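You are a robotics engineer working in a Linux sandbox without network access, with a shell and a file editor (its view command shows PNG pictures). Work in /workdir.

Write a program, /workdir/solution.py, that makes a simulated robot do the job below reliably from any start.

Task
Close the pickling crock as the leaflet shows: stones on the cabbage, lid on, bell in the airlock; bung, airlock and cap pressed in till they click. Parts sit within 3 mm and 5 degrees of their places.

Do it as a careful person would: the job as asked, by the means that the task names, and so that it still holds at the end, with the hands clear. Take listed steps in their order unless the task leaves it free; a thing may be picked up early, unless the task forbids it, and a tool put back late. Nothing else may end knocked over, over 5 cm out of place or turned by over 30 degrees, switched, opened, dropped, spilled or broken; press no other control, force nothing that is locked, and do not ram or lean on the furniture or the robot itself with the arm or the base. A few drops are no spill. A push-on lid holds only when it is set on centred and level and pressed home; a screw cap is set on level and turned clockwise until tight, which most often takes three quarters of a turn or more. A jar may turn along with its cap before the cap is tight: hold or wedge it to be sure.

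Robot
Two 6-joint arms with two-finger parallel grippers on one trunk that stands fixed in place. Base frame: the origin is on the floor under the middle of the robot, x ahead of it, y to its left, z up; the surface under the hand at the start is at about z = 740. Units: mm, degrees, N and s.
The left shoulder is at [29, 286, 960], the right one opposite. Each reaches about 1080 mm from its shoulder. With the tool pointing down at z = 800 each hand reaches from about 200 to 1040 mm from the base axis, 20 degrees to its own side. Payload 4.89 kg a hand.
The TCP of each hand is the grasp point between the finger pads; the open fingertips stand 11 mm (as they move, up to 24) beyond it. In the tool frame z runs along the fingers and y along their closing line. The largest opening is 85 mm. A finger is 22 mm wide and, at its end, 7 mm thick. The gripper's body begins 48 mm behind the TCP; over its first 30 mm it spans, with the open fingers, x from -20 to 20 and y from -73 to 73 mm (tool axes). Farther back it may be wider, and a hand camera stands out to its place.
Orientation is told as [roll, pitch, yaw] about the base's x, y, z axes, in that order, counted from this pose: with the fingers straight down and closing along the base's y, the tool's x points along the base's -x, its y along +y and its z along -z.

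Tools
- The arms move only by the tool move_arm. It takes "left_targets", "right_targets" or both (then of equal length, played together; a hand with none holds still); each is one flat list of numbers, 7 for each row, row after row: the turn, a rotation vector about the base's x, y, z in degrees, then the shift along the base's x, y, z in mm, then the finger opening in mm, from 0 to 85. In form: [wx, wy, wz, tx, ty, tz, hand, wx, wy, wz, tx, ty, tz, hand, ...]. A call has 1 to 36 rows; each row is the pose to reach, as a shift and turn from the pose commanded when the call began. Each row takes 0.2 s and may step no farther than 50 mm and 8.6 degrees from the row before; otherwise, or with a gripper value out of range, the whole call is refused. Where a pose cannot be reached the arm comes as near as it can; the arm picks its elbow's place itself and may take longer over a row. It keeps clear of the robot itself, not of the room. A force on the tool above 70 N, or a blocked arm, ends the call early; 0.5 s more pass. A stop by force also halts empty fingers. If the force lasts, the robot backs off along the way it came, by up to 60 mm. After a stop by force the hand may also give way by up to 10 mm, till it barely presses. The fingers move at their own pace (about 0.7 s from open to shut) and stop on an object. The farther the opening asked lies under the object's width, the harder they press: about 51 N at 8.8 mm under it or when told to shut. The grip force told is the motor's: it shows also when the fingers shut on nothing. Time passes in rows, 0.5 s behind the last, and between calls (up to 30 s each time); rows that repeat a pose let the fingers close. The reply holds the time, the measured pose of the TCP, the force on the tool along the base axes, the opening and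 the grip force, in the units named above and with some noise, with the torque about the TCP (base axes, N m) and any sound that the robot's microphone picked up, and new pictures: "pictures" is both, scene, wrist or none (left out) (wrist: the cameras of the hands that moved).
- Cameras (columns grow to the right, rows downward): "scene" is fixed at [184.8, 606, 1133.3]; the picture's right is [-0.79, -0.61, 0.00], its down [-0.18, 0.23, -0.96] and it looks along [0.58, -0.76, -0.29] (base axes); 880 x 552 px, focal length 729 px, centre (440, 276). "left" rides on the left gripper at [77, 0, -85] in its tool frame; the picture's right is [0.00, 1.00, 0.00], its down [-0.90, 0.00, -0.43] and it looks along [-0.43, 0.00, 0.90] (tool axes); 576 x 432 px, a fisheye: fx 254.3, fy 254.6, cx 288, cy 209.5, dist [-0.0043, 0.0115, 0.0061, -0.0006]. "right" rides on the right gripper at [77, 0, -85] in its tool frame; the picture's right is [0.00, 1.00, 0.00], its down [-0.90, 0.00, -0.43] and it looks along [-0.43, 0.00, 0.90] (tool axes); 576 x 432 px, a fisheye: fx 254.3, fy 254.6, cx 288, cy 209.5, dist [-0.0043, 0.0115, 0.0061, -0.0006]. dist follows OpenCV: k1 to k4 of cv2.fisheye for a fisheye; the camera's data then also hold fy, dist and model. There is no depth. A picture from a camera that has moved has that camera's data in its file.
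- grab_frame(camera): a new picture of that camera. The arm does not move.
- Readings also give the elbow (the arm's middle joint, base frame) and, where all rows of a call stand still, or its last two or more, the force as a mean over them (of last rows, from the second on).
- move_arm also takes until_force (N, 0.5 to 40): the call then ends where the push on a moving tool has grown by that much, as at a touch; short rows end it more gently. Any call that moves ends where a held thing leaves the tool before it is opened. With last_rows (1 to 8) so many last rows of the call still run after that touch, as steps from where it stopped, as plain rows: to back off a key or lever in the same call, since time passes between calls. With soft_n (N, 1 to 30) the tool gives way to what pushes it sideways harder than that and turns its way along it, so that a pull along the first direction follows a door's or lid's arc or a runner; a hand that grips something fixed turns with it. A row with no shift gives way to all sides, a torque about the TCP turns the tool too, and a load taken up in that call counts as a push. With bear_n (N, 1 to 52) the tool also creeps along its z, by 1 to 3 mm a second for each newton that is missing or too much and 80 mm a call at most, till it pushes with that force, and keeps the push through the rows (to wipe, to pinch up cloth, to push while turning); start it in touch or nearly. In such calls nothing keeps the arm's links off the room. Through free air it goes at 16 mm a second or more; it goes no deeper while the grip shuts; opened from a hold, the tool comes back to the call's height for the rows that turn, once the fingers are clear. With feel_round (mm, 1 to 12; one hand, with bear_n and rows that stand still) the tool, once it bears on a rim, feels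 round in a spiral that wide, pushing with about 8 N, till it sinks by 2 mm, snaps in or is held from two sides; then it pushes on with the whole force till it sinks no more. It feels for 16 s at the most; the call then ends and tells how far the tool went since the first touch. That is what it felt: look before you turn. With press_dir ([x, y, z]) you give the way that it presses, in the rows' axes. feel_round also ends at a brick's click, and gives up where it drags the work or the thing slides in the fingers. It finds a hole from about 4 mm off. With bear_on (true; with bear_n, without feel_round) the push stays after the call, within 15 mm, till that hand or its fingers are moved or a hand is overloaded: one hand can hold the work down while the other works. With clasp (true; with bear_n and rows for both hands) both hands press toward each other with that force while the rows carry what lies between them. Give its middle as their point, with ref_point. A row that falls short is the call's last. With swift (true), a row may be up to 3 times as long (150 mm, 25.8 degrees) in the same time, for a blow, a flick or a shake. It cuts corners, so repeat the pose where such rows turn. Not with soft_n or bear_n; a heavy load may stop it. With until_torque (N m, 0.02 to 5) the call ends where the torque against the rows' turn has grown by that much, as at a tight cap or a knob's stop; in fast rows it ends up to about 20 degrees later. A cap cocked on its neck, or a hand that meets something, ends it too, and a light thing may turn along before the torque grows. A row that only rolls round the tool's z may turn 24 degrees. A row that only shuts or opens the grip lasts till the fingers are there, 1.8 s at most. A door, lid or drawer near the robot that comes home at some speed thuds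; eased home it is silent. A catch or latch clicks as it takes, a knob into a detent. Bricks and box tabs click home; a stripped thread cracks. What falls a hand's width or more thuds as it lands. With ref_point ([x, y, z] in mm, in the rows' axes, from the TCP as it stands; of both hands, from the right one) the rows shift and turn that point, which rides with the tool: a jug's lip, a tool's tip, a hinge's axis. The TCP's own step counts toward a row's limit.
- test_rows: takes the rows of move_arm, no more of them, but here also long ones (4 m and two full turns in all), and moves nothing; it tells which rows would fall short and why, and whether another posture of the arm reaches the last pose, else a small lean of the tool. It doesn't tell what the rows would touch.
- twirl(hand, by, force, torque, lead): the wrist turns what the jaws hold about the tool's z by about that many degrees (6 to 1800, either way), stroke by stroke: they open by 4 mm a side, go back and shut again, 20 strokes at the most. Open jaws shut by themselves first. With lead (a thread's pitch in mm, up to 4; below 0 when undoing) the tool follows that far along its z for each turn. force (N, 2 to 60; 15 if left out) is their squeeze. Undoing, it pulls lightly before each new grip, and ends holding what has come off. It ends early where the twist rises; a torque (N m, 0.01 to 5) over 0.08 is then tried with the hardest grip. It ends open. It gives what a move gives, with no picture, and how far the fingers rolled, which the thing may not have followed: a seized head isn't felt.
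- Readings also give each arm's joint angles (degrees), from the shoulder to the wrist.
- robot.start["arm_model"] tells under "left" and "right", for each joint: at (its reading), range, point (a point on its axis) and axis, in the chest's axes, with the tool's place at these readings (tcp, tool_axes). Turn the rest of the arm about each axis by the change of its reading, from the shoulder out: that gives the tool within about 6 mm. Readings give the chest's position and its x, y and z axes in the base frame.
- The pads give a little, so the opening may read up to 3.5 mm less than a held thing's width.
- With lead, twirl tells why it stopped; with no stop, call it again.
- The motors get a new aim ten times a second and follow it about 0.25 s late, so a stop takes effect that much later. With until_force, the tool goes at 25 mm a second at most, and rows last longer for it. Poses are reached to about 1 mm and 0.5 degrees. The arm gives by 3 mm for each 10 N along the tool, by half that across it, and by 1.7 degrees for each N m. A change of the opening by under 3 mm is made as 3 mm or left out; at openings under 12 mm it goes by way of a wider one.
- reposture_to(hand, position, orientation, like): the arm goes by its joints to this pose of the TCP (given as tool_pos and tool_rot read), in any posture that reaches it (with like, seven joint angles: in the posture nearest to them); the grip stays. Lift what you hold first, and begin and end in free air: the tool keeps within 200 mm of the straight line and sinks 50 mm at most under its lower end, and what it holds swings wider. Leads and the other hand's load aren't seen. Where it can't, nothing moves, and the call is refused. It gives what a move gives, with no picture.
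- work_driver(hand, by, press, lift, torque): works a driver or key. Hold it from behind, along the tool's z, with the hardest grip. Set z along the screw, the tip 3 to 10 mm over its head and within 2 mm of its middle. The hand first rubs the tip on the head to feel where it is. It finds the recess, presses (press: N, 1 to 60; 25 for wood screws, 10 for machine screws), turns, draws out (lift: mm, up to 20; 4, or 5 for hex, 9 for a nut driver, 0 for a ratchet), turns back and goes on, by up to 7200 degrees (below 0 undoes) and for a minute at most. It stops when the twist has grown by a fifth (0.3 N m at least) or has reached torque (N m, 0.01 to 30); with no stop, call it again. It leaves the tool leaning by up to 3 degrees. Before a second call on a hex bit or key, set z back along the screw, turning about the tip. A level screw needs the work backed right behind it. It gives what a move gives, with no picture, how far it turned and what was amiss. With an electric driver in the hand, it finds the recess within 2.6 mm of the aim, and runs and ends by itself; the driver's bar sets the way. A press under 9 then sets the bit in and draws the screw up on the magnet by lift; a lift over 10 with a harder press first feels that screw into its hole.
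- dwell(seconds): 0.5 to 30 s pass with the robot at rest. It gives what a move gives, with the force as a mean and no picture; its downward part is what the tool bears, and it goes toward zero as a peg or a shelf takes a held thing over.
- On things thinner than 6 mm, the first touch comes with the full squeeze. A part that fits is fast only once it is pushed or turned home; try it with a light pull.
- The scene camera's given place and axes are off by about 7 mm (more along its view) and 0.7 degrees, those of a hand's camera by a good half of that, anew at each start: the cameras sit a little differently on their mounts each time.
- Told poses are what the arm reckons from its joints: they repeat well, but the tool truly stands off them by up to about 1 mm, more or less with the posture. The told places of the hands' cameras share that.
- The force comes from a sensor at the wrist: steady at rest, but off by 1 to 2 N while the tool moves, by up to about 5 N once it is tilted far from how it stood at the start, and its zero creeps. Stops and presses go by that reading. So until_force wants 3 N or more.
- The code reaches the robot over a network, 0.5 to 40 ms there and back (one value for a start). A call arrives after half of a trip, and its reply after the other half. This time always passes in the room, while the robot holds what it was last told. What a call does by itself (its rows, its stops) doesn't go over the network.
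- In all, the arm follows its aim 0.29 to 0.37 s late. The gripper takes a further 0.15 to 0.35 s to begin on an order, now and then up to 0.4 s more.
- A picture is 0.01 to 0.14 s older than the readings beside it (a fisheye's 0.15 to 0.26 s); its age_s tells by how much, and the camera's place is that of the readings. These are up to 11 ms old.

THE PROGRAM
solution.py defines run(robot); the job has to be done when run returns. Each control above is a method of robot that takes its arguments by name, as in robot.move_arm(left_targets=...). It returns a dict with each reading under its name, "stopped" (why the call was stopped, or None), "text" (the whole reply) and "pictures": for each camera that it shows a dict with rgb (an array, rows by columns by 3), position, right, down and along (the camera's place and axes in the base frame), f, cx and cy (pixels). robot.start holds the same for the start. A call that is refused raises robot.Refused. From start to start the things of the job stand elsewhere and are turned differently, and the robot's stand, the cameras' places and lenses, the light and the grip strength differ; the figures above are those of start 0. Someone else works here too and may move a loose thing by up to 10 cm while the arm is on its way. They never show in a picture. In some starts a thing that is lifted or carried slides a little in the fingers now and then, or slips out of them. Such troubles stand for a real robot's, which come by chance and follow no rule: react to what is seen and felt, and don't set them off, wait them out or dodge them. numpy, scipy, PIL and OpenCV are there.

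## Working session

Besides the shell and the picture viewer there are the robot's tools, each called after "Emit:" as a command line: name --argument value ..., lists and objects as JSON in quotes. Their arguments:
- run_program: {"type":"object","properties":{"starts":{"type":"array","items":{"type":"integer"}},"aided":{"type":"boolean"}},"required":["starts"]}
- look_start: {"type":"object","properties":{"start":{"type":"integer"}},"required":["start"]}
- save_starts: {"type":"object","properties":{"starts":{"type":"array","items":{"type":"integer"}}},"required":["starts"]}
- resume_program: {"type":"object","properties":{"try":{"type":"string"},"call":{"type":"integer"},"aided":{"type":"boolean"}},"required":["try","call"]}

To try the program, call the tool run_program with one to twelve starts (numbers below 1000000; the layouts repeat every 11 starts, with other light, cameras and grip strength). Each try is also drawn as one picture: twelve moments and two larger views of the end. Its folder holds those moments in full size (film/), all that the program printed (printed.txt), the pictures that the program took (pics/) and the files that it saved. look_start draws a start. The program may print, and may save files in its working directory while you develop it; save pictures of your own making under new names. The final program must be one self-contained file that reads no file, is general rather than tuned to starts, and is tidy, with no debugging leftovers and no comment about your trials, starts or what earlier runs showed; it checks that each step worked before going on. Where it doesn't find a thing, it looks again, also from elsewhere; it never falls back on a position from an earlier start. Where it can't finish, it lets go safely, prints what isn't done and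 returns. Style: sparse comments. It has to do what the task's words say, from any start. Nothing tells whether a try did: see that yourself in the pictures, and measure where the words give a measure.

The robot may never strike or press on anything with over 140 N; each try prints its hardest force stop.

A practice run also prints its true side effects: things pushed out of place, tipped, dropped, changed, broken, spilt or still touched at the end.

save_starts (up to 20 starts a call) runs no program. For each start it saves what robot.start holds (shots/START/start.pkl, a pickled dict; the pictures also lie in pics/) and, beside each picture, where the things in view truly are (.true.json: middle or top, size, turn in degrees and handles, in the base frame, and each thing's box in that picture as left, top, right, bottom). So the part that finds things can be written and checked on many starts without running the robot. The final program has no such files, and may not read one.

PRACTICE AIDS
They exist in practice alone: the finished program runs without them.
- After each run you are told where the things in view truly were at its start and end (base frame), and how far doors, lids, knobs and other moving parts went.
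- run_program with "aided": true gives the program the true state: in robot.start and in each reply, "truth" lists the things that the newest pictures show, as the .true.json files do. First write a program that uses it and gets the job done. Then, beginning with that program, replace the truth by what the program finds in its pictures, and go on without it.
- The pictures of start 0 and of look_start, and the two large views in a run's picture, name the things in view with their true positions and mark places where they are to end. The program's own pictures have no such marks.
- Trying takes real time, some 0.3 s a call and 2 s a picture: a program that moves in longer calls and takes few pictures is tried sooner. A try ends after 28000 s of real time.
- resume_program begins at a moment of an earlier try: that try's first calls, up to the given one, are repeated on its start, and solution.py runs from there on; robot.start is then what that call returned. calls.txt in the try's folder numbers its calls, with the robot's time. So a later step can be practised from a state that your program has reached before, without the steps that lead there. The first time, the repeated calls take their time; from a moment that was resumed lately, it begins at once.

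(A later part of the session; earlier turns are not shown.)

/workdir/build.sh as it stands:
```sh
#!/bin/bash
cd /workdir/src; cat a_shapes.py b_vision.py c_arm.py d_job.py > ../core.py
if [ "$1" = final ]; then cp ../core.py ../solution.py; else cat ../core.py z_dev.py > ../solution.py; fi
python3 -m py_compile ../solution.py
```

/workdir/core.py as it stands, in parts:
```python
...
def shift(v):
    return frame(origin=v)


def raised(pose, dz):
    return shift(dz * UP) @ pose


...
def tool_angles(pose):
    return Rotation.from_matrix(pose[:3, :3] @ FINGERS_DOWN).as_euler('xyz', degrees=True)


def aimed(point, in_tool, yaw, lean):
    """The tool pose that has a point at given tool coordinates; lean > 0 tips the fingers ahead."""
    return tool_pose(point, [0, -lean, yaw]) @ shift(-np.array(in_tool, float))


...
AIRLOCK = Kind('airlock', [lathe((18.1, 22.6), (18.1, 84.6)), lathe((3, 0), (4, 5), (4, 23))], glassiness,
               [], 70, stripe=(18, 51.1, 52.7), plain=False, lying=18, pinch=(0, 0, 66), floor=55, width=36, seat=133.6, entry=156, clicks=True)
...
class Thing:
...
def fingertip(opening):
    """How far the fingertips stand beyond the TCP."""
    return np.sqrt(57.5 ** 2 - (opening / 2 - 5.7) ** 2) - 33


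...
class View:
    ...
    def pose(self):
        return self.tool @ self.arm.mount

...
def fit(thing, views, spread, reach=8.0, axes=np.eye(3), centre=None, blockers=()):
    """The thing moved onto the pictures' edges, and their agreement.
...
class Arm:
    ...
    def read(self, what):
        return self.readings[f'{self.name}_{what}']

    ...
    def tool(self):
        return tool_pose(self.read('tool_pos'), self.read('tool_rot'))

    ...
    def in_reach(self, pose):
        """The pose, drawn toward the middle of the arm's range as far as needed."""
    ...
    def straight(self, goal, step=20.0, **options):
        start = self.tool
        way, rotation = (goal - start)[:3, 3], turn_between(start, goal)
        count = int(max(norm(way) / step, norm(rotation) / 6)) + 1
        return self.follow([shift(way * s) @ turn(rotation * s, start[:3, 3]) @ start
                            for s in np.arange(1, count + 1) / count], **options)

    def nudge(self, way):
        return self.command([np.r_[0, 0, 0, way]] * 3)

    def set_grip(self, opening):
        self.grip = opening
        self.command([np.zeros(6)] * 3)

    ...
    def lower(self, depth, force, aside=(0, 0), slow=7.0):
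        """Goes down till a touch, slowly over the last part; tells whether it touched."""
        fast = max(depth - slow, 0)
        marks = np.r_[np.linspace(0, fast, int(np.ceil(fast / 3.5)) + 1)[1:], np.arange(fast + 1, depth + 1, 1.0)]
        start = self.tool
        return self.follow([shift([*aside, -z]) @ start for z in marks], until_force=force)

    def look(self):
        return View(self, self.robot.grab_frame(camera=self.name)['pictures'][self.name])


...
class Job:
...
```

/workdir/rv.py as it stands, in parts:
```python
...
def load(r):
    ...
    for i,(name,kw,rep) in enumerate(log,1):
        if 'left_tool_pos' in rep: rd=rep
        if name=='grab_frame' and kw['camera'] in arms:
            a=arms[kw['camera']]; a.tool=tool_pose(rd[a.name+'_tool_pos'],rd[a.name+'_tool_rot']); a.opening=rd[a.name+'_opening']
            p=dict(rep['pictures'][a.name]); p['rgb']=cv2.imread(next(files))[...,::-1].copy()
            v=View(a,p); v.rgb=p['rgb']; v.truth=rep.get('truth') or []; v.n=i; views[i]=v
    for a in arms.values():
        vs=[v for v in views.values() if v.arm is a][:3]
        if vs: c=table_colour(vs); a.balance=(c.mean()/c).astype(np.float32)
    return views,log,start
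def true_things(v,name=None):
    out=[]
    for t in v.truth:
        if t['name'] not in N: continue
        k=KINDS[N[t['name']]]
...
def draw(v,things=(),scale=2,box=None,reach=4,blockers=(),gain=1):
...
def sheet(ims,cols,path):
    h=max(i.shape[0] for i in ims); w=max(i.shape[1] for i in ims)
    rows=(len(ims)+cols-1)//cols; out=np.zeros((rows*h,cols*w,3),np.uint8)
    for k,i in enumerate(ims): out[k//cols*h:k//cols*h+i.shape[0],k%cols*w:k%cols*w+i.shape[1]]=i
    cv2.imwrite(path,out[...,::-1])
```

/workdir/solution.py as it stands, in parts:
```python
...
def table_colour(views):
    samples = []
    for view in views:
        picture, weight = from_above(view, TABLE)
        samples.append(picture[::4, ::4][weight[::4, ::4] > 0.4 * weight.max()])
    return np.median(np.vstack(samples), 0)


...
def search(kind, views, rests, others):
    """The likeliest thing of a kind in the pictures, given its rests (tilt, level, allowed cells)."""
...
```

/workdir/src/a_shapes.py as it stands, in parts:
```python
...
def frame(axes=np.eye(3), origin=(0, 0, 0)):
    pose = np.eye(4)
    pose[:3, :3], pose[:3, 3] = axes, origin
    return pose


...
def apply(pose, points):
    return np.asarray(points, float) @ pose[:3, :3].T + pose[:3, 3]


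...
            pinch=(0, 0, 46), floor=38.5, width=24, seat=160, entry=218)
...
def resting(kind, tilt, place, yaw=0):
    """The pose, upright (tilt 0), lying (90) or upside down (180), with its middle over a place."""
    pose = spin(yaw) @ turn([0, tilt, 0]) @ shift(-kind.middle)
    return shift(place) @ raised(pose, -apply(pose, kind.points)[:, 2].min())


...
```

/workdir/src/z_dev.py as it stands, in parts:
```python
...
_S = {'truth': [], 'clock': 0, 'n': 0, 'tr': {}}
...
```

View /workdir/v/a.png

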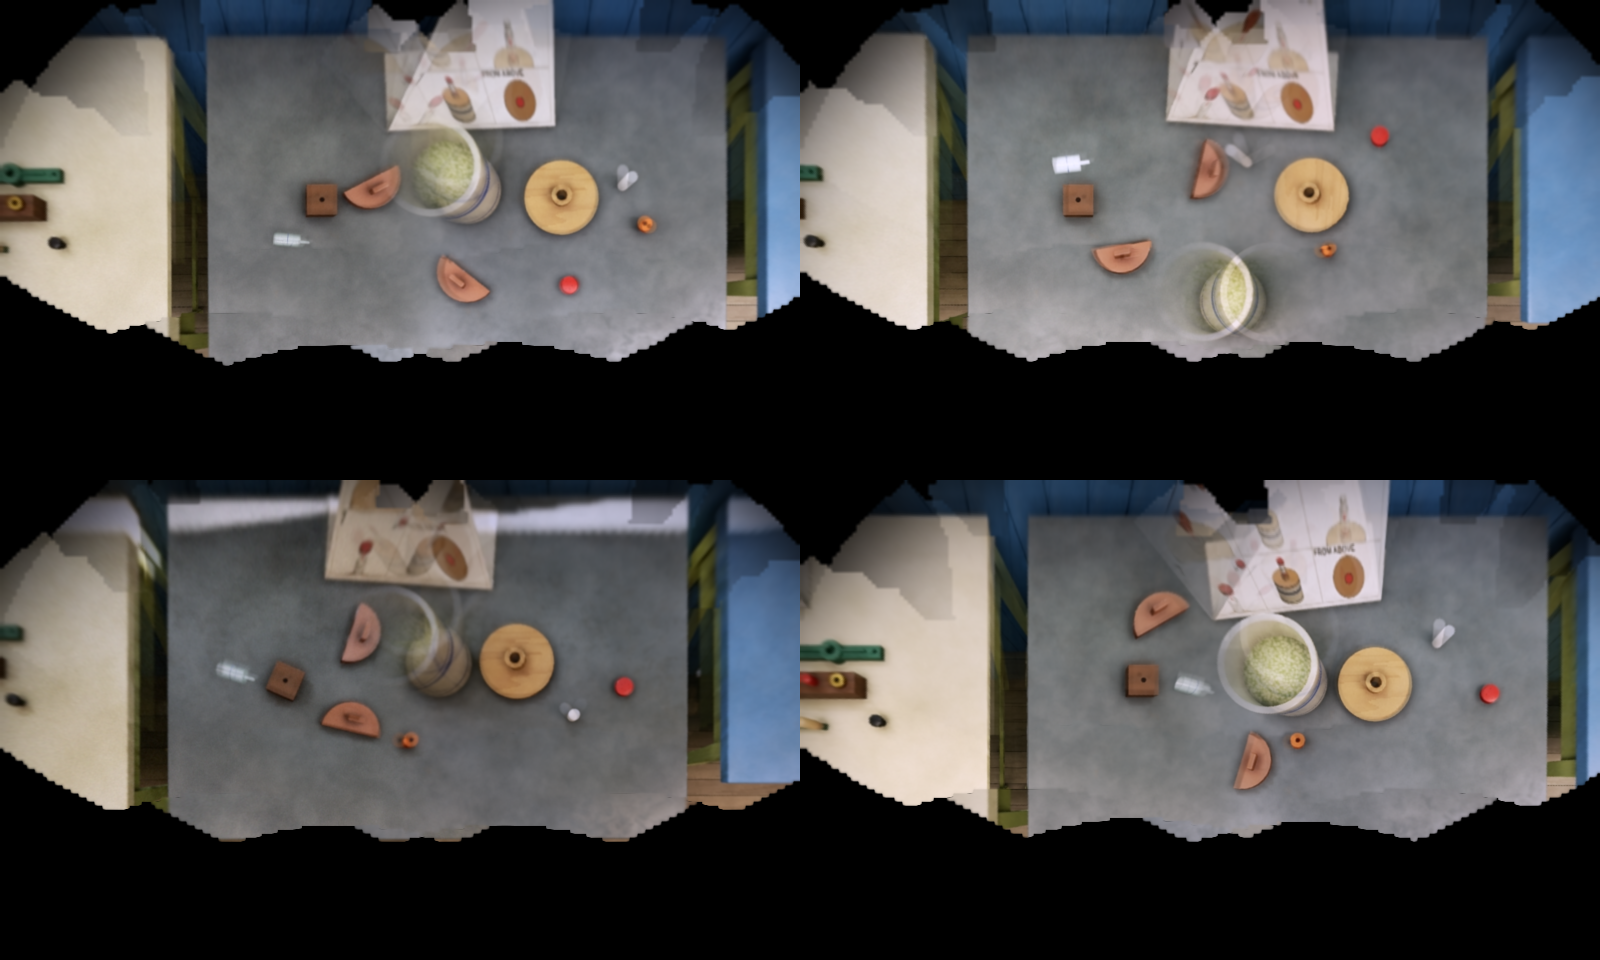

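View /workdir/runs/013_start19/pics/000_scene.png

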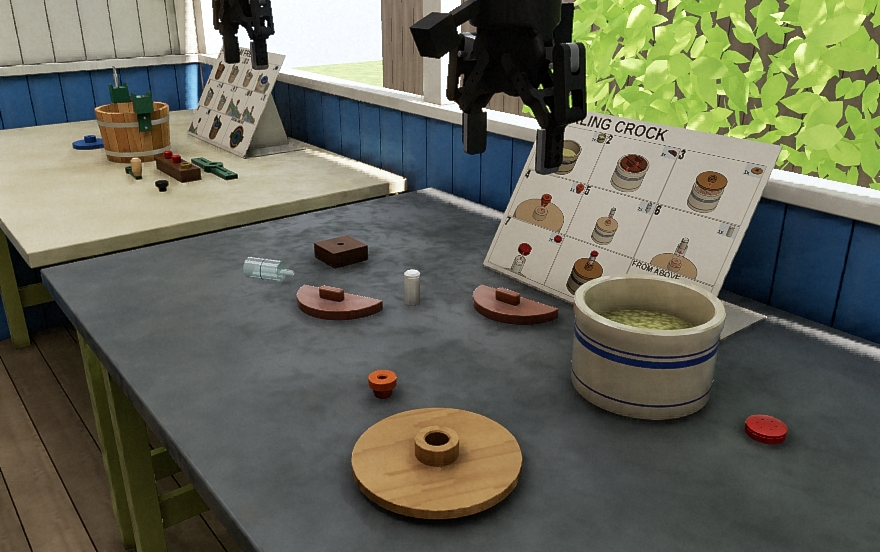

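```bash
cd /workdir; cat > mkexp.py <<'EOF'
"""mkexp.py RUN BODY.py : solution.py = core + body, with the run's arm model, mounts and balances as PRESET"""
import sys, pickle
from rv import *
d=sys.argv[1]; V,log,st=load(d); arms={v.arm.name:v.arm for v in V.values()}
am=json_=st['arm_model']
import json
def plain(x): return x.tolist() if hasattr(x,'tolist') else {k:plain(v) for k,v in x.items()} if isinstance(x,dict) else [plain(v) for v in x] if isinstance(x,(list,tuple)) else x
pre='\nPRESET = %r\n'%dict(model=plain(am),mount={n:a.mount.tolist() for n,a in arms.items()},balance={n:a.balance.tolist() for n,a in arms.items()})
pre+='''
def preset(robot):
    robot.start = dict(robot.start, arm_model=PRESET['model'])
    job = Job(robot)
    for arm in job.arms:
        arm.mount, arm.balance, arm.calibrated = np.array(PRESET['mount'][arm.name]), np.array(PRESET['balance'][arm.name], np.float32), True
        arm.grip = min(arm.opening, 85)
    return job
'''
open('solution.py','w').write(open('core.py').read()+pre+open(sys.argv[2]).read()+open('src/z_dev.py').read())
EOF
cat > e1.py <<'EOF'
def run(robot):
    job = preset(robot); arm = job.arms[1]
    c = np.array([879., -138., 0])
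    def measure():
        arm.grip = 85.
        arm.straight(arm.in_reach(aimed(c + [0, 0, 958], [35, 0, 75], 16, 16)))
        v = arm.look()
        a, qa = fit(Thing(AIRLOCK, shift(c + [0, 0, 873.6])), [v], [3, 3, 0, 0, 0, 0], 6)
        b, qb = fit(Thing(BELL_TOP, shift(c + [0, 0, 900])), [v], [3, 3, 0, 0, 0, 0], 8)
        t = [t for t in _S['truth'] if 'bell' in t['name']]
        print('bell off', (b.middle - a.middle)[:2].round(1), round(qa, 2), round(qb, 2), t and (t[0]['centre'], t[0]['tilt']))
        return a.middle * [1, 1, 0], (b.middle - a.middle) * [1, 1, 0]
    for target, force in (((0, 0), 3), ((0, 3), 3), ((0, 0), 6), ((-3, 0), 6), ((0, 0), 3)):
        mid, off = measure()
        way = np.r_[target, 0] - off
        arm.grip = 0
        arm.straight(aimed(mid - way / 2 + [0, 0, 972], [0, 0, fingertip(0)], 16, 0))
        arm.set_grip(0)
        r = arm.lower(26, force, slow=11)
        print('touch', bool(r), (arm.tool[2, 3] - fingertip(0)).round(1), arm.force, arm.opening, tool_angles(arm.tool))
        for k in range(2):
            arm.nudge(way / 2); print('   drag', arm.force)
        arm.straight(raised(arm.tool, 25), 8)
    measure()
EOF
python3 mkexp.py runs/012_start3 e1.py
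```

```text
(no output)
```

Emit:
resume_program --try "012_start3" --call 168 --aided true

```text
start 3: the program ran to its end; ended at 335 s after 42 calls; force stops 0; side effects: none; picture: runs/014_start3/film.png
truly, at the start (base frame, mm): pickling crock middle [878.0, -140.0, 797.0], turned 97.0 degrees; pickling stone middle [582.0, -25.0, 757.0], turned 122.0 degrees; pickling stone middle [815.0, 50.0, 757.0], turned 16.0 degrees; oak lid middle [873.0, -377.0, 759.0], turned -68.0 degrees; float bell middle [689.0, -234.0, 766.0], turned 30.0 degrees; bored bung middle [717.0, -322.0, 752.0], turned -107.0 degrees; airlock middle [857.0, 175.0, 758.0], turned 1.0 degrees; airlock cap middle [978.0, -563.0, 746.0], turned 112.0 degrees; airlock holder middle [840.0, 250.0, 754.0], turned -90.0 degrees
truly, at the end (base frame, mm): pickling crock middle [878.0, -140.0, 797.0], turned 97.0 degrees; pickling stone middle [887.0, -176.0, 825.0], turned -166.0 degrees; pickling stone middle [868.0, -104.0, 825.0], turned 15.0 degrees; oak lid middle [879.0, -138.0, 866.0], turned -53.0 degrees; float bell middle [880.0, -140.0, 926.0], turned 46.0 degrees; bored bung middle [879.0, -138.0, 884.0], turned -99.0 degrees; airlock middle [879.0, -138.0, 916.0], turned 138.0 degrees; airlock cap middle [978.0, -563.0, 746.0], turned 112.0 degrees; leaflet middle [1131.0, -92.0, 873.0], turned -90.0 degrees
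bell off [ 1.3 -1.7] 0.93 0.85 ([880.0, -140.0, 926.0], 0)
touch True 951.8 [0.8 0.1 1.4] 0.0 [-0.2  0.  16.3]
   drag [0.3 0.4 0.5]
   drag [0.9 0.5 0.4]
bell off [ 1.2 -1.7] 0.89 0.77 ([880.0, -140.0, 926.0], 0)
touch True 951.7 [0.7 0.6 1.3] 0.0 [ 0.1  0.1 15.7]
   drag [0.6 0.3 1.5]
   drag [0.7 0.2 0.8]
bell off [ 1.  -1.6] 0.89 0.79 ([880.0, -140.0, 926.0], 0)
touch True 952.0 [1.  0.4 1.6] 0.0 [-0.2  0.3 16.2]
   drag [ 0.9 -0.2  1.6]
   drag [ 0.9 -0.6  1.7]
bell off [ 1.2 -1.6] 0.88 0.79 ([880.0, -140.0, 926.0], 0)
touch True 951.9 [0.2 0.3 1.3] 0.0 [-0.1 -0.1 15.9]
   drag [1.  0.4 2.5]
   drag [1.1 0.  2.9]
bell off [ 1.4 -1.8] 0.91 0.85 ([880.0, -140.0, 926.0], 0)
touch True 952.0 [0.5 0.  1.6] 0.0 [ 0.1  0.  16.1]
   drag [0.6 0.5 1.4]
   drag [0.8 0.3 0.5]
bell off [ 1.5 -1.8] 0.89 0.82 ([880.0, -140.0, 926.0], 0)
```

```bash
cd /workdir; python3 - <<'EOF'
s=open('e1.py').read()
s=s.replace("for target, force in (((0, 0), 3), ((0, 3), 3), ((0, 0), 6), ((-3, 0), 6), ((0, 0), 3)):","for target, force in (((0, 0), 1.5), ((0, 3), 1.5), ((0, 0), 3), ((-3, 0), 3), ((0, 0), 1.5)):")
s=s.replace("r = arm.lower(26, force, slow=11)","r = arm.lower(26, 3, slow=11); arm.nudge([0, 0, -force]); p0 = arm.tool[:3, 3]")
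s=s.replace("print('   drag', arm.force)","print('   drag', arm.force, way.round(1), (arm.tool[:3, 3] - p0).round(1))")
open('e1.py','w').write(s)
EOF
python3 mkexp.py runs/012_start3 e1.py
```

```text
(no output)
```

Emit:
resume_program --try "012_start3" --call 168 --aided true

```text
start 3: the program ran to its end; ended at 340 s after 47 calls; force stops 0; side effects: none; picture: runs/015_start3/film.png
truly, at the start (base frame, mm): pickling crock middle [878.0, -140.0, 797.0], turned 97.0 degrees; pickling stone middle [582.0, -25.0, 757.0], turned 122.0 degrees; pickling stone middle [815.0, 50.0, 757.0], turned 16.0 degrees; oak lid middle [873.0, -377.0, 759.0], turned -68.0 degrees; float bell middle [689.0, -234.0, 766.0], turned 30.0 degrees; bored bung middle [717.0, -322.0, 752.0], turned -107.0 degrees; airlock middle [857.0, 175.0, 758.0], turned 1.0 degrees; airlock cap middle [978.0, -563.0, 746.0], turned 112.0 degrees; airlock holder middle [840.0, 250.0, 754.0], turned -90.0 degrees
truly, at the end (base frame, mm): pickling crock middle [878.0, -140.0, 797.0], turned 97.0 degrees; oak lid middle [879.0, -138.0, 866.0], turned -53.0 degrees; float bell middle [880.0, -140.0, 926.0], turned 46.0 degrees; bored bung middle [879.0, -138.0, 884.0], turned -99.0 degrees; airlock middle [879.0, -138.0, 916.0], turned 138.0 degrees; airlock cap middle [978.0, -563.0, 746.0], turned 112.0 degrees; leaflet middle [1131.0, -92.0, 873.0], turned -90.0 degrees
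bell off [ 1.1 -1.7] 0.89 0.81 ([880.0, -140.0, 926.0], 0)
touch True 951.8 [0.5 0.3 4.7] 0.0 [ 0.1  0.  16.3]
   drag [ 1.4 -0.4  5.1] [-1.1  1.7  0. ] [-0.4  0.6  0.1]
   drag [ 1.3 -0.6  5.4] [-1.1  1.7  0. ] [-0.7  1.5  0.4]
bell off [ 1.2 -1.7] 0.89 0.82 ([880.0, -140.0, 926.0], 0)
touch True 951.8 [0.7 0.3 3.6] 0.0 [ 0.3 -0.1 15.8]
   drag [ 0.8 -1.1  5.3] [-1.2  4.7  0. ] [-0.2  1.7  0.3]
   drag [ 0.6 -1.2  5.2] [-1.2  4.7  0. ] [-0.7  4.   1.2]
bell off [ 1.  -1.8] 0.93 0.78 ([880.0, -140.0, 926.0], 0)
touch True 951.8 [0.7 0.3 5.9] 0.0 [ 0.1 -0.4 16.1]
   drag [ 0.4 -1.2  6.8] [-1.   1.8  0. ] [0.1 0.3 0. ]
   drag [ 1.6 -1.2  7.1] [-1.   1.8  0. ] [-0.8  1.3  0.4]
bell off [ 1.3 -1.7] 0.89 0.8 ([880.0, -140.0, 926.0], 0)
touch True 951.8 [0.2 0.3 6. ] 0.0 [-0.3 -0.1 16.1]
   drag [ 1.8 -0.6  6.9] [-4.3  1.7  0. ] [-1.1  0.8  0.2]
   drag [ 2.5 -0.2  6.8] [-4.3  1.7  0. ] [-3.1  1.5  0.9]
bell off [ 1.6 -1.7] 0.9 0.84 ([880.0, -140.0, 926.0], 0)
touch True 952.0 [1.  0.3 3.1] 0.0 [-1.59027734e-15 -3.00000000e-01  1.61000000e+01]
   drag [ 1.4 -0.4  4.9] [-1.6  1.7  0. ] [-0.5  0.8  0.1]
   drag [ 1.6 -0.7  4.7] [-1.6  1.7  0. ] [-1.   1.5  0.1]
bell off [ 1.6 -1.6] 0.91 0.81 ([880.0, -140.0, 926.0], 0)
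```

```bash
cd /workdir; cat > e2.py <<'EOF'
def run(robot):
    job = preset(robot); arm = job.arms[1]
    bell = Thing(BELL, resting(BELL, 0, [689, -234, 740])); rng = np.random.default_rng(1)
    def top(v, z):
        b, q = fit(Thing(BELL, raised(bell.pose, z + 740 - bell.pose[2, 3])), [v], [3, 3, 0, 0, 0, 0], 8); return b.pose, q
    arm.grip = 46.
    arm.straight(raised(arm.tool, 60))
    arm.straight(aimed(bell.middle + [0, 0, 200], [0, 0, 0], 0, 0), 40)
    for k in range(48):
        lean, height, play, tip = (0, 16)[k % 2], (19, 14)[k // 2 % 2], (6, 3.5, 15)[k // 4 % 3], {19: 40.3, 14: 44}
        grasp = lambda: aimed(apply(bell.pose, [0, 0, tip[height] + 8 * np.sin(np.radians(lean))]), [3 * (lean > 0), 0, fingertip(24)], 0, lean)
        arm.grip = 46.
        arm.straight(raised(grasp(), 0 if k else 30), 8)
        if not k: bell.pose, _ = top(arm.look(), 0); arm.straight(grasp(), 8)
        arm.set_grip(0)
        t0 = arm.tool; p0, _ = top(arm.look(), 0); hold = inv(t0) @ p0
        want = shift([689, -234, 740 + height])
        arm.straight(raised(want, 15) @ inv(hold), 10); arm.straight(want @ inv(hold), 3)
        p1 = arm.tool @ hold
        arm.set_grip(24 + play)
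        bell.pose = frame(origin=[*p1[:2, 3], 740]); bell.pose, q = top(arm.look(), 0)
        print('lean %2d h %d play %4.1f tilt' % (lean, height, play), np.degrees(p1[:2, 2]).round(2), 'moved', (bell.pose - p1)[:2, 3].round(1), round(q, 2))
        if q < 0.5: break
EOF
python3 mkexp.py runs/012_start3 e2.py; sed -n 150,158p runs/012_start3/calls.txt | cut -c1-100
```

```text
150 242.9 s move_arm
151 244.2 s move_arm
152 245.9 s move_arm
153 247.6 s move_arm
154 248.8 s move_arm
155 248.8 s grab_frame
156 253.4 s move_arm
157 256.5 s move_arm
158 256.5 s grab_frame
```

Emit:
resume_program --try "012_start3" --call 157 --aided true

```text
start 3: the program ran to its end; ended at 282 s after 18 calls; force stops 0; side effects: none; picture: runs/016_start3/film.png
truly, at the start (base frame, mm): pickling crock middle [878.0, -140.0, 797.0], turned 97.0 degrees; pickling stone middle [582.0, -25.0, 757.0], turned 122.0 degrees; pickling stone middle [815.0, 50.0, 757.0], turned 16.0 degrees; oak lid middle [873.0, -377.0, 759.0], turned -68.0 degrees; float bell middle [689.0, -234.0, 766.0], turned 30.0 degrees; bored bung middle [717.0, -322.0, 752.0], turned -107.0 degrees; airlock middle [857.0, 175.0, 758.0], turned 1.0 degrees; airlock cap middle [978.0, -563.0, 746.0], turned 112.0 degrees; airlock holder middle [840.0, 250.0, 754.0], turned -90.0 degrees
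truly, at the end (base frame, mm): pickling crock middle [878.0, -140.0, 797.0], turned 97.0 degrees; pickling stone middle [887.0, -176.0, 825.0], turned -166.0 degrees; pickling stone middle [868.0, -104.0, 825.0], turned 15.0 degrees; oak lid middle [879.0, -138.0, 866.0], turned -53.0 degrees; float bell middle [714.0, -203.0, 752.0], turned -40.0 degrees; bored bung middle [879.0, -138.0, 884.0], turned -99.0 degrees; airlock middle [879.0, -138.0, 916.0], turned 138.0 degrees; airlock cap middle [978.0, -563.0, 746.0], turned 112.0 degrees
lean  0 h 19 play  6.0 tilt [ 0. -0.] moved [-0.1 -0.2] 1.0
lean 16 h 19 play  6.0 tilt [0. 0.] moved [-0.   0.1] 0.01
```

```bash
cd /workdir; cat > v6.py <<'EOF'
from rv import *
V,log,st=load(sys.argv[1]); ks=[k for k in sorted(V) if int(sys.argv[2])<=k<=int(sys.argv[3])]
sheet([draw(V[k],[],1) for k in ks],3,'v/a.png')
for i,(n,k,r) in enumerate(log,1):
    if int(sys.argv[2])<=i<=int(sys.argv[3]):
        h='right' if 'right' in str(k) else 'left'
        print(i,n,r.get(h+'_tool_pos'),r.get(h+'_tool_rot'),r.get(h+'_opening'),r.get(h+'_contact_force'),(r.get('stopped') or '')[:50],r.get('heard') or '')
EOF
python3 - <<'EOF'
s=open('/workdir/rv.py').read()
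s=s.replace("        if vs: c=table_colour(vs); a.balance=(c.mean()/c).astype(np.float32)","""        if vs: c=table_colour(vs); a.balance=(c.mean()/c).astype(np.float32)
    src=open(d+'/solution.py').read() if os.path.exists(d+'/solution.py') else ''
    m=re.search(r'^PRESET = (.*)$',src,re.M)
    if m:
        P=eval(m.group(1))
        for n,a in arms.items(): a.mount=np.array(P['mount'][n]); a.balance=np.array(P['balance'][n],np.float32)""")
open('/workdir/rv.py','w').write(s)
EOF
./build.sh; python3 v6.py 16 1 20; ls runs/016_start3/pics | head
```

```text
193_right.json
193_right.png
196_right.json
196_right.png
201_right.json
201_right.png
204_right.json
204_right.png
208_right.json
208_right.pngTraceback (most recent call last):
  File "/workdir/v6.py", line 2, in <module>
    V,log,st=load(sys.argv[1]); ks=[k for k in sorted(V) if int(sys.argv[2])<=k<=int(sys.argv[3])]
             ~~~~^^^^^^^^^^^^^
  File "/workdir/rv.py", line 16, in load
    nums=[int(l.split()[0]) for l in open(d+'/calls.txt') if 'grab' in l]
                                     ~~~~^^^^^^^^^^^^^^^^
FileNotFoundError: [Errno 2] No such file or directory: '16/calls.txt'
```

```bash
cd /workdir && wc -l src/* && cat build.sh && cat src/a_shapes.py
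```

```text
  268 src/a_shapes.py
  347 src/b_vision.py
  169 src/c_arm.py
  622 src/d_job.py
   69 src/z_dev.py
 1475 total
#!/bin/bash
cd /workdir/src; cat a_shapes.py b_vision.py c_arm.py d_job.py > ../core.py
if [ "$1" = final ]; then cp ../core.py ../solution.py; else cat ../core.py z_dev.py > ../solution.py; fi
python3 -m py_compile ../solution.py
"""Closes the pickling crock: stones, lid, bung, airlock, bell and cap, in the leaflet's order.

Things are found by colour in the hand cameras and measured by fitting their outlines to the
pictures' edges. Poses are 4x4 matrices in the base frame; units are mm, degrees and N.
"""
from dataclasses import dataclass
from functools import lru_cache

import cv2
import numpy as np
from numpy.linalg import inv, norm
from scipy.spatial.transform import Rotation

TABLE = 740.0
SEEN = 0.45     # the agreement of edges from which a thing counts as seen
UP = np.array([0.0, 0.0, 1.0])
FINGERS_DOWN = np.diag([-1.0, 1.0, -1.0])


class Retry(Exception):
    """A step went wrong in a way that a new look and a new try can mend."""


class GiveUp(Exception):
    """The job can't be finished."""


# ---------------------------------------------------------------- geometry

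def unit(v):
    return v / (norm(v, axis=-1, keepdims=True) + 1e-12)


def wrap(angle):
    return (angle + 180.0) % 360.0 - 180.0


def heading(v):
    return np.degrees(np.arctan2(v[1], v[0]))


def frame(axes=np.eye(3), origin=(0, 0, 0)):
    pose = np.eye(4)
    pose[:3, :3], pose[:3, 3] = axes, origin
    return pose


def shift(v):
    return frame(origin=v)


def raised(pose, dz):
    return shift(dz * UP) @ pose


def turn(rotvec, about=(0, 0, 0)):
    axes = Rotation.from_rotvec(np.array(rotvec, float), degrees=True).as_matrix()
    return frame(axes, about - axes @ np.array(about, float))


def spin(angle):
    return turn([0, 0, angle])


def apply(pose, points):
    return np.asarray(points, float) @ pose[:3, :3].T + pose[:3, 3]


def turn_between(a, b):
    return Rotation.from_matrix(b[:3, :3] @ a[:3, :3].T).as_rotvec(degrees=True)


def swing(a, b):
    """The least turn, as a rotation vector, that takes direction a to direction b."""
    axis = np.cross(a, b)
    return unit(axis) * np.degrees(np.arctan2(norm(axis), a @ b))


def tool_pose(position, angles):
    return frame(Rotation.from_euler('xyz', angles, degrees=True).as_matrix() @ FINGERS_DOWN, position)


def tool_angles(pose):
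    return Rotation.from_matrix(pose[:3, :3] @ FINGERS_DOWN).as_euler('xyz', degrees=True)


def aimed(point, in_tool, yaw, lean):
    """The tool pose that has a point at given tool coordinates; lean > 0 tips the fingers ahead."""
    return tool_pose(point, [0, -lean, yaw]) @ shift(-np.array(in_tool, float))


def ring(radius, z, count=48):
    a = np.arange(count) * 2 * np.pi / count
    return np.c_[radius * np.cos(a), radius * np.sin(a), np.full(count, float(z))]


def lathe(*profile):
    return np.vstack([ring(radius, z) for radius, z in profile])


def box(xs, ys, zs):
    return np.array([[x, y, z] for x in xs for y in ys for z in zs], float)


def half_disc(*profile):
    arcs = []
    for radius, cut, z in profile:
        a = np.linspace(np.arcsin(cut / radius), np.pi - np.arcsin(cut / radius), 25)
        arcs.append(np.c_[radius * np.cos(a), radius * np.sin(a), np.full(25, float(z))])
    return np.vstack(arcs)


# ---------------------------------------------------------------- colours

def redness(c):
    return 6 * (c[..., 0] - c[..., 1]) / (c.sum(-1) + 30)


def warmth(c):
    return 4 * (c[..., 0] - c[..., 2]) / (c.sum(-1) + 30)


def whiteness(c):
    return 2.5 * np.log(c.min(-1).clip(0) + 15)


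def glassiness(c):
    return np.stack([whiteness(c), -4 * redness(c)])


def stoniness(c):
    return np.stack([redness(c), -darkness(c)])


def darkness(c):
    return -2.5 * np.log(c.mean(-1).clip(0) + 15)


def hue_chroma(c):
    total = c.sum(-1) + 30
    red, yellow = (c[..., 0] - c[..., 1]) / total, (c[..., 1] - c[..., 2]) / total
    return np.degrees(np.arctan2(yellow, red)), np.hypot(red, yellow)


def within(x, low, high, soft):
    return np.clip(np.minimum(x - low, high - x) / soft + 1, 0, 1)


# ---------------------------------------------------------------- the things

@dataclass(eq=False)
class Kind:
    """A shape of convex parts; its origin is in the middle of its foot and z is its axis."""
    name: str
    parts: list
    tint: object                # grows across the outline, from outside in
    colours: list               # ranges of hue and chroma; none for a white thing
    face: float                 # height of the face that shows most from above
    hole: tuple = None          # radius and height of its mouth, and how vague that edge is
    stripe: tuple = None        # radius, low and high edge of a dark line round it
    plain: bool = True          # of one colour all over
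    round: bool = True
    lying: float = 0            # height of the axis when it lies on its side, if it can
    pinch: tuple = (0, 0, 0)    # where the pads hold it upright
    floor: float = 0            # the height on it that the fingertips stay above
    width: float = 0
    seat: float = 0             # height of its foot over the table in the closed crock
    entry: float = 0            # height of the mouth that it goes into
    clicks: bool = False

    def __post_init__(self):
        self.points = np.vstack(self.parts)
        self.middle = (self.points.min(0) + self.points.max(0)) / 2
        self.height = self.points[:, 2].max()
        self.radius = norm((self.points - self.middle)[:, :2], axis=1).max()


CROCK = Kind('crock', [lathe((83.1, 1), (88.1, 112.7), (86, 115))], whiteness,
             [(72, 110, 0.05, 0.3), (8, 28, 0.11, 0.26)], 114,
             hole=(75.9, 112.9, 1.3), plain=False)
HOLDER = Kind('holder', [box((-34.8, 34.8), (-34.8, 34.8), (0, 27.7))], redness, [(22, 40, 0.1, 0.24)], 26,
              hole=(5.6, 28, 0.7), round=False)
STONE = Kind('stone', [half_disc((71.8, 3.1, 0), (72.1, 2.8, 14.9), (71.1, 3.8, 16)),
                       box((-18, 18), (26, 38.5), (16, 33.5))], stoniness,
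             [(6, 29, 0.09, 0.26)], 15, round=False,
             pinch=(0, 32.3, 27), floor=17, width=14, seat=68, entry=115)
LID = Kind('lid', [lathe((87.8, 8), (88, 18)), lathe((23, 18), (23, 38)), lathe((72, 0), (74, 8))],
           warmth, [(42, 66, 0.09, 0.24)], 18, hole=(12.3, 36.4, 1),
           pinch=(0, 0, 30), floor=19, width=46, seat=107, entry=115)
BUNG = Kind('bung', [lathe((16.8, 14.3), (16.9, 24.2), (16.5, 25)), lathe((9.8, 0), (12, 14))], redness,
            [(16, 42, 0.19, 0.5)], 23, hole=(5, 23.6, 1),
            pinch=(0, 0, 21), floor=14, width=34, seat=131, entry=145, clicks=True)
AIRLOCK = Kind('airlock', [lathe((18.1, 22.6), (18.1, 84.6)), lathe((3, 0), (4, 5), (4, 23))], glassiness,
               [], 70, stripe=(18, 51.1, 52.7), plain=False, lying=18, pinch=(0, 0, 66), floor=55, width=36, seat=133.6, entry=156, clicks=True)
BELL = Kind('bell', [lathe((12, 0), (12.1, 48.8), (9.5, 51.9))], whiteness, [], 46, lying=12,
            pinch=(0, 0, 46), floor=38.5, width=24, seat=160, entry=218)
BELL_TOP = Kind('bell', [lathe((12.1, 48.4), (9.5, 51.9))], whiteness, [], 52)
CAP = Kind('cap', [lathe((21, 0), (21.5, 9), (21.2, 11.4), (18, 12))], redness, [(-10, 10, 0.24, 0.8)], 10,
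           pinch=(0, 0, 8), floor=0, width=43, seat=210, entry=218, clicks=True)
LID_TOP = LID.seat + LID.face


@dataclass(eq=False)
class Thing:
    kind: Kind
    pose: np.ndarray = None
    clicked: bool = False
    done: bool = False

    @property
    def middle(self):
        return apply(self.pose, self.kind.middle)

    @property
    def parts(self):
        return [apply(self.pose, part) for part in self.kind.parts]

    @property
    def foot(self):
        return apply(self.pose, self.kind.points)[:, 2].min()

    @property
    def top(self):
        return apply(self.pose, self.kind.points)[:, 2].max()

    @property
    def tilt(self):
        return np.degrees(np.arccos(np.clip(self.pose[2, 2], -1, 1)))


def resting(kind, tilt, place, yaw=0):
    """The pose, upright (tilt 0), lying (90) or upside down (180), with its middle over a place."""
    pose = spin(yaw) @ turn([0, tilt, 0]) @ shift(-kind.middle)
    return shift(place) @ raised(pose, -apply(pose, kind.points)[:, 2].min())


# ---------------------------------------------------------------- the hand

CAMERA_MOUNT = frame(np.array([[0, 1, 0], [-0.902, 0, -0.4317], [-0.4317, 0, 0.902]]).T, [77, 0, -85])
PAD_HALF = 11.0


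def fingertip(opening):
    """How far the fingertips stand beyond the TCP."""
    return np.sqrt(57.5 ** 2 - (opening / 2 - 5.7) ** 2) - 33


def hand_boxes(opening):
    """Fingers, links and body as the low and high corners of boxes in the tool frame."""
    tip, half = fingertip(opening), opening / 2
    finger = [(PAD_HALF, half, half + 8, tip - 38, tip), (PAD_HALF, half, half + 15, tip - 38, tip - 17),
              (14, half, half + 22, tip - 40, tip - 28), (18, half + 2, half + 33, tip - 58, tip - 38),
              (20, half / 2 + 5, max(half + 33, 66), -95, tip - 56)]
    boxes = [[[-x, min(s * a, s * b), back], [x, max(s * a, s * b), front]]
             for s in (1, -1) for x, a, b, back, front in finger]
    return np.array(boxes + [[[-30, -38, -140], [30, 38, -62]]])


@lru_cache(maxsize=64)
def hand_points(opening):
    """A cloud that fills the hand with its camera and its cable box."""
    extras = [[[40, -22, -125], [100, 22, -68]], [[-58, -40, -200], [45, 40, -85]]]
    clouds = []
    for low, high in list(hand_boxes(opening)) + extras:
        step = 8 if high[2] > -40 else 16
        clouds.append(box(*[np.linspace(a, b, int((b - a) / step) + 2) for a, b in zip(low, high)]))
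    return np.vstack(clouds)
```

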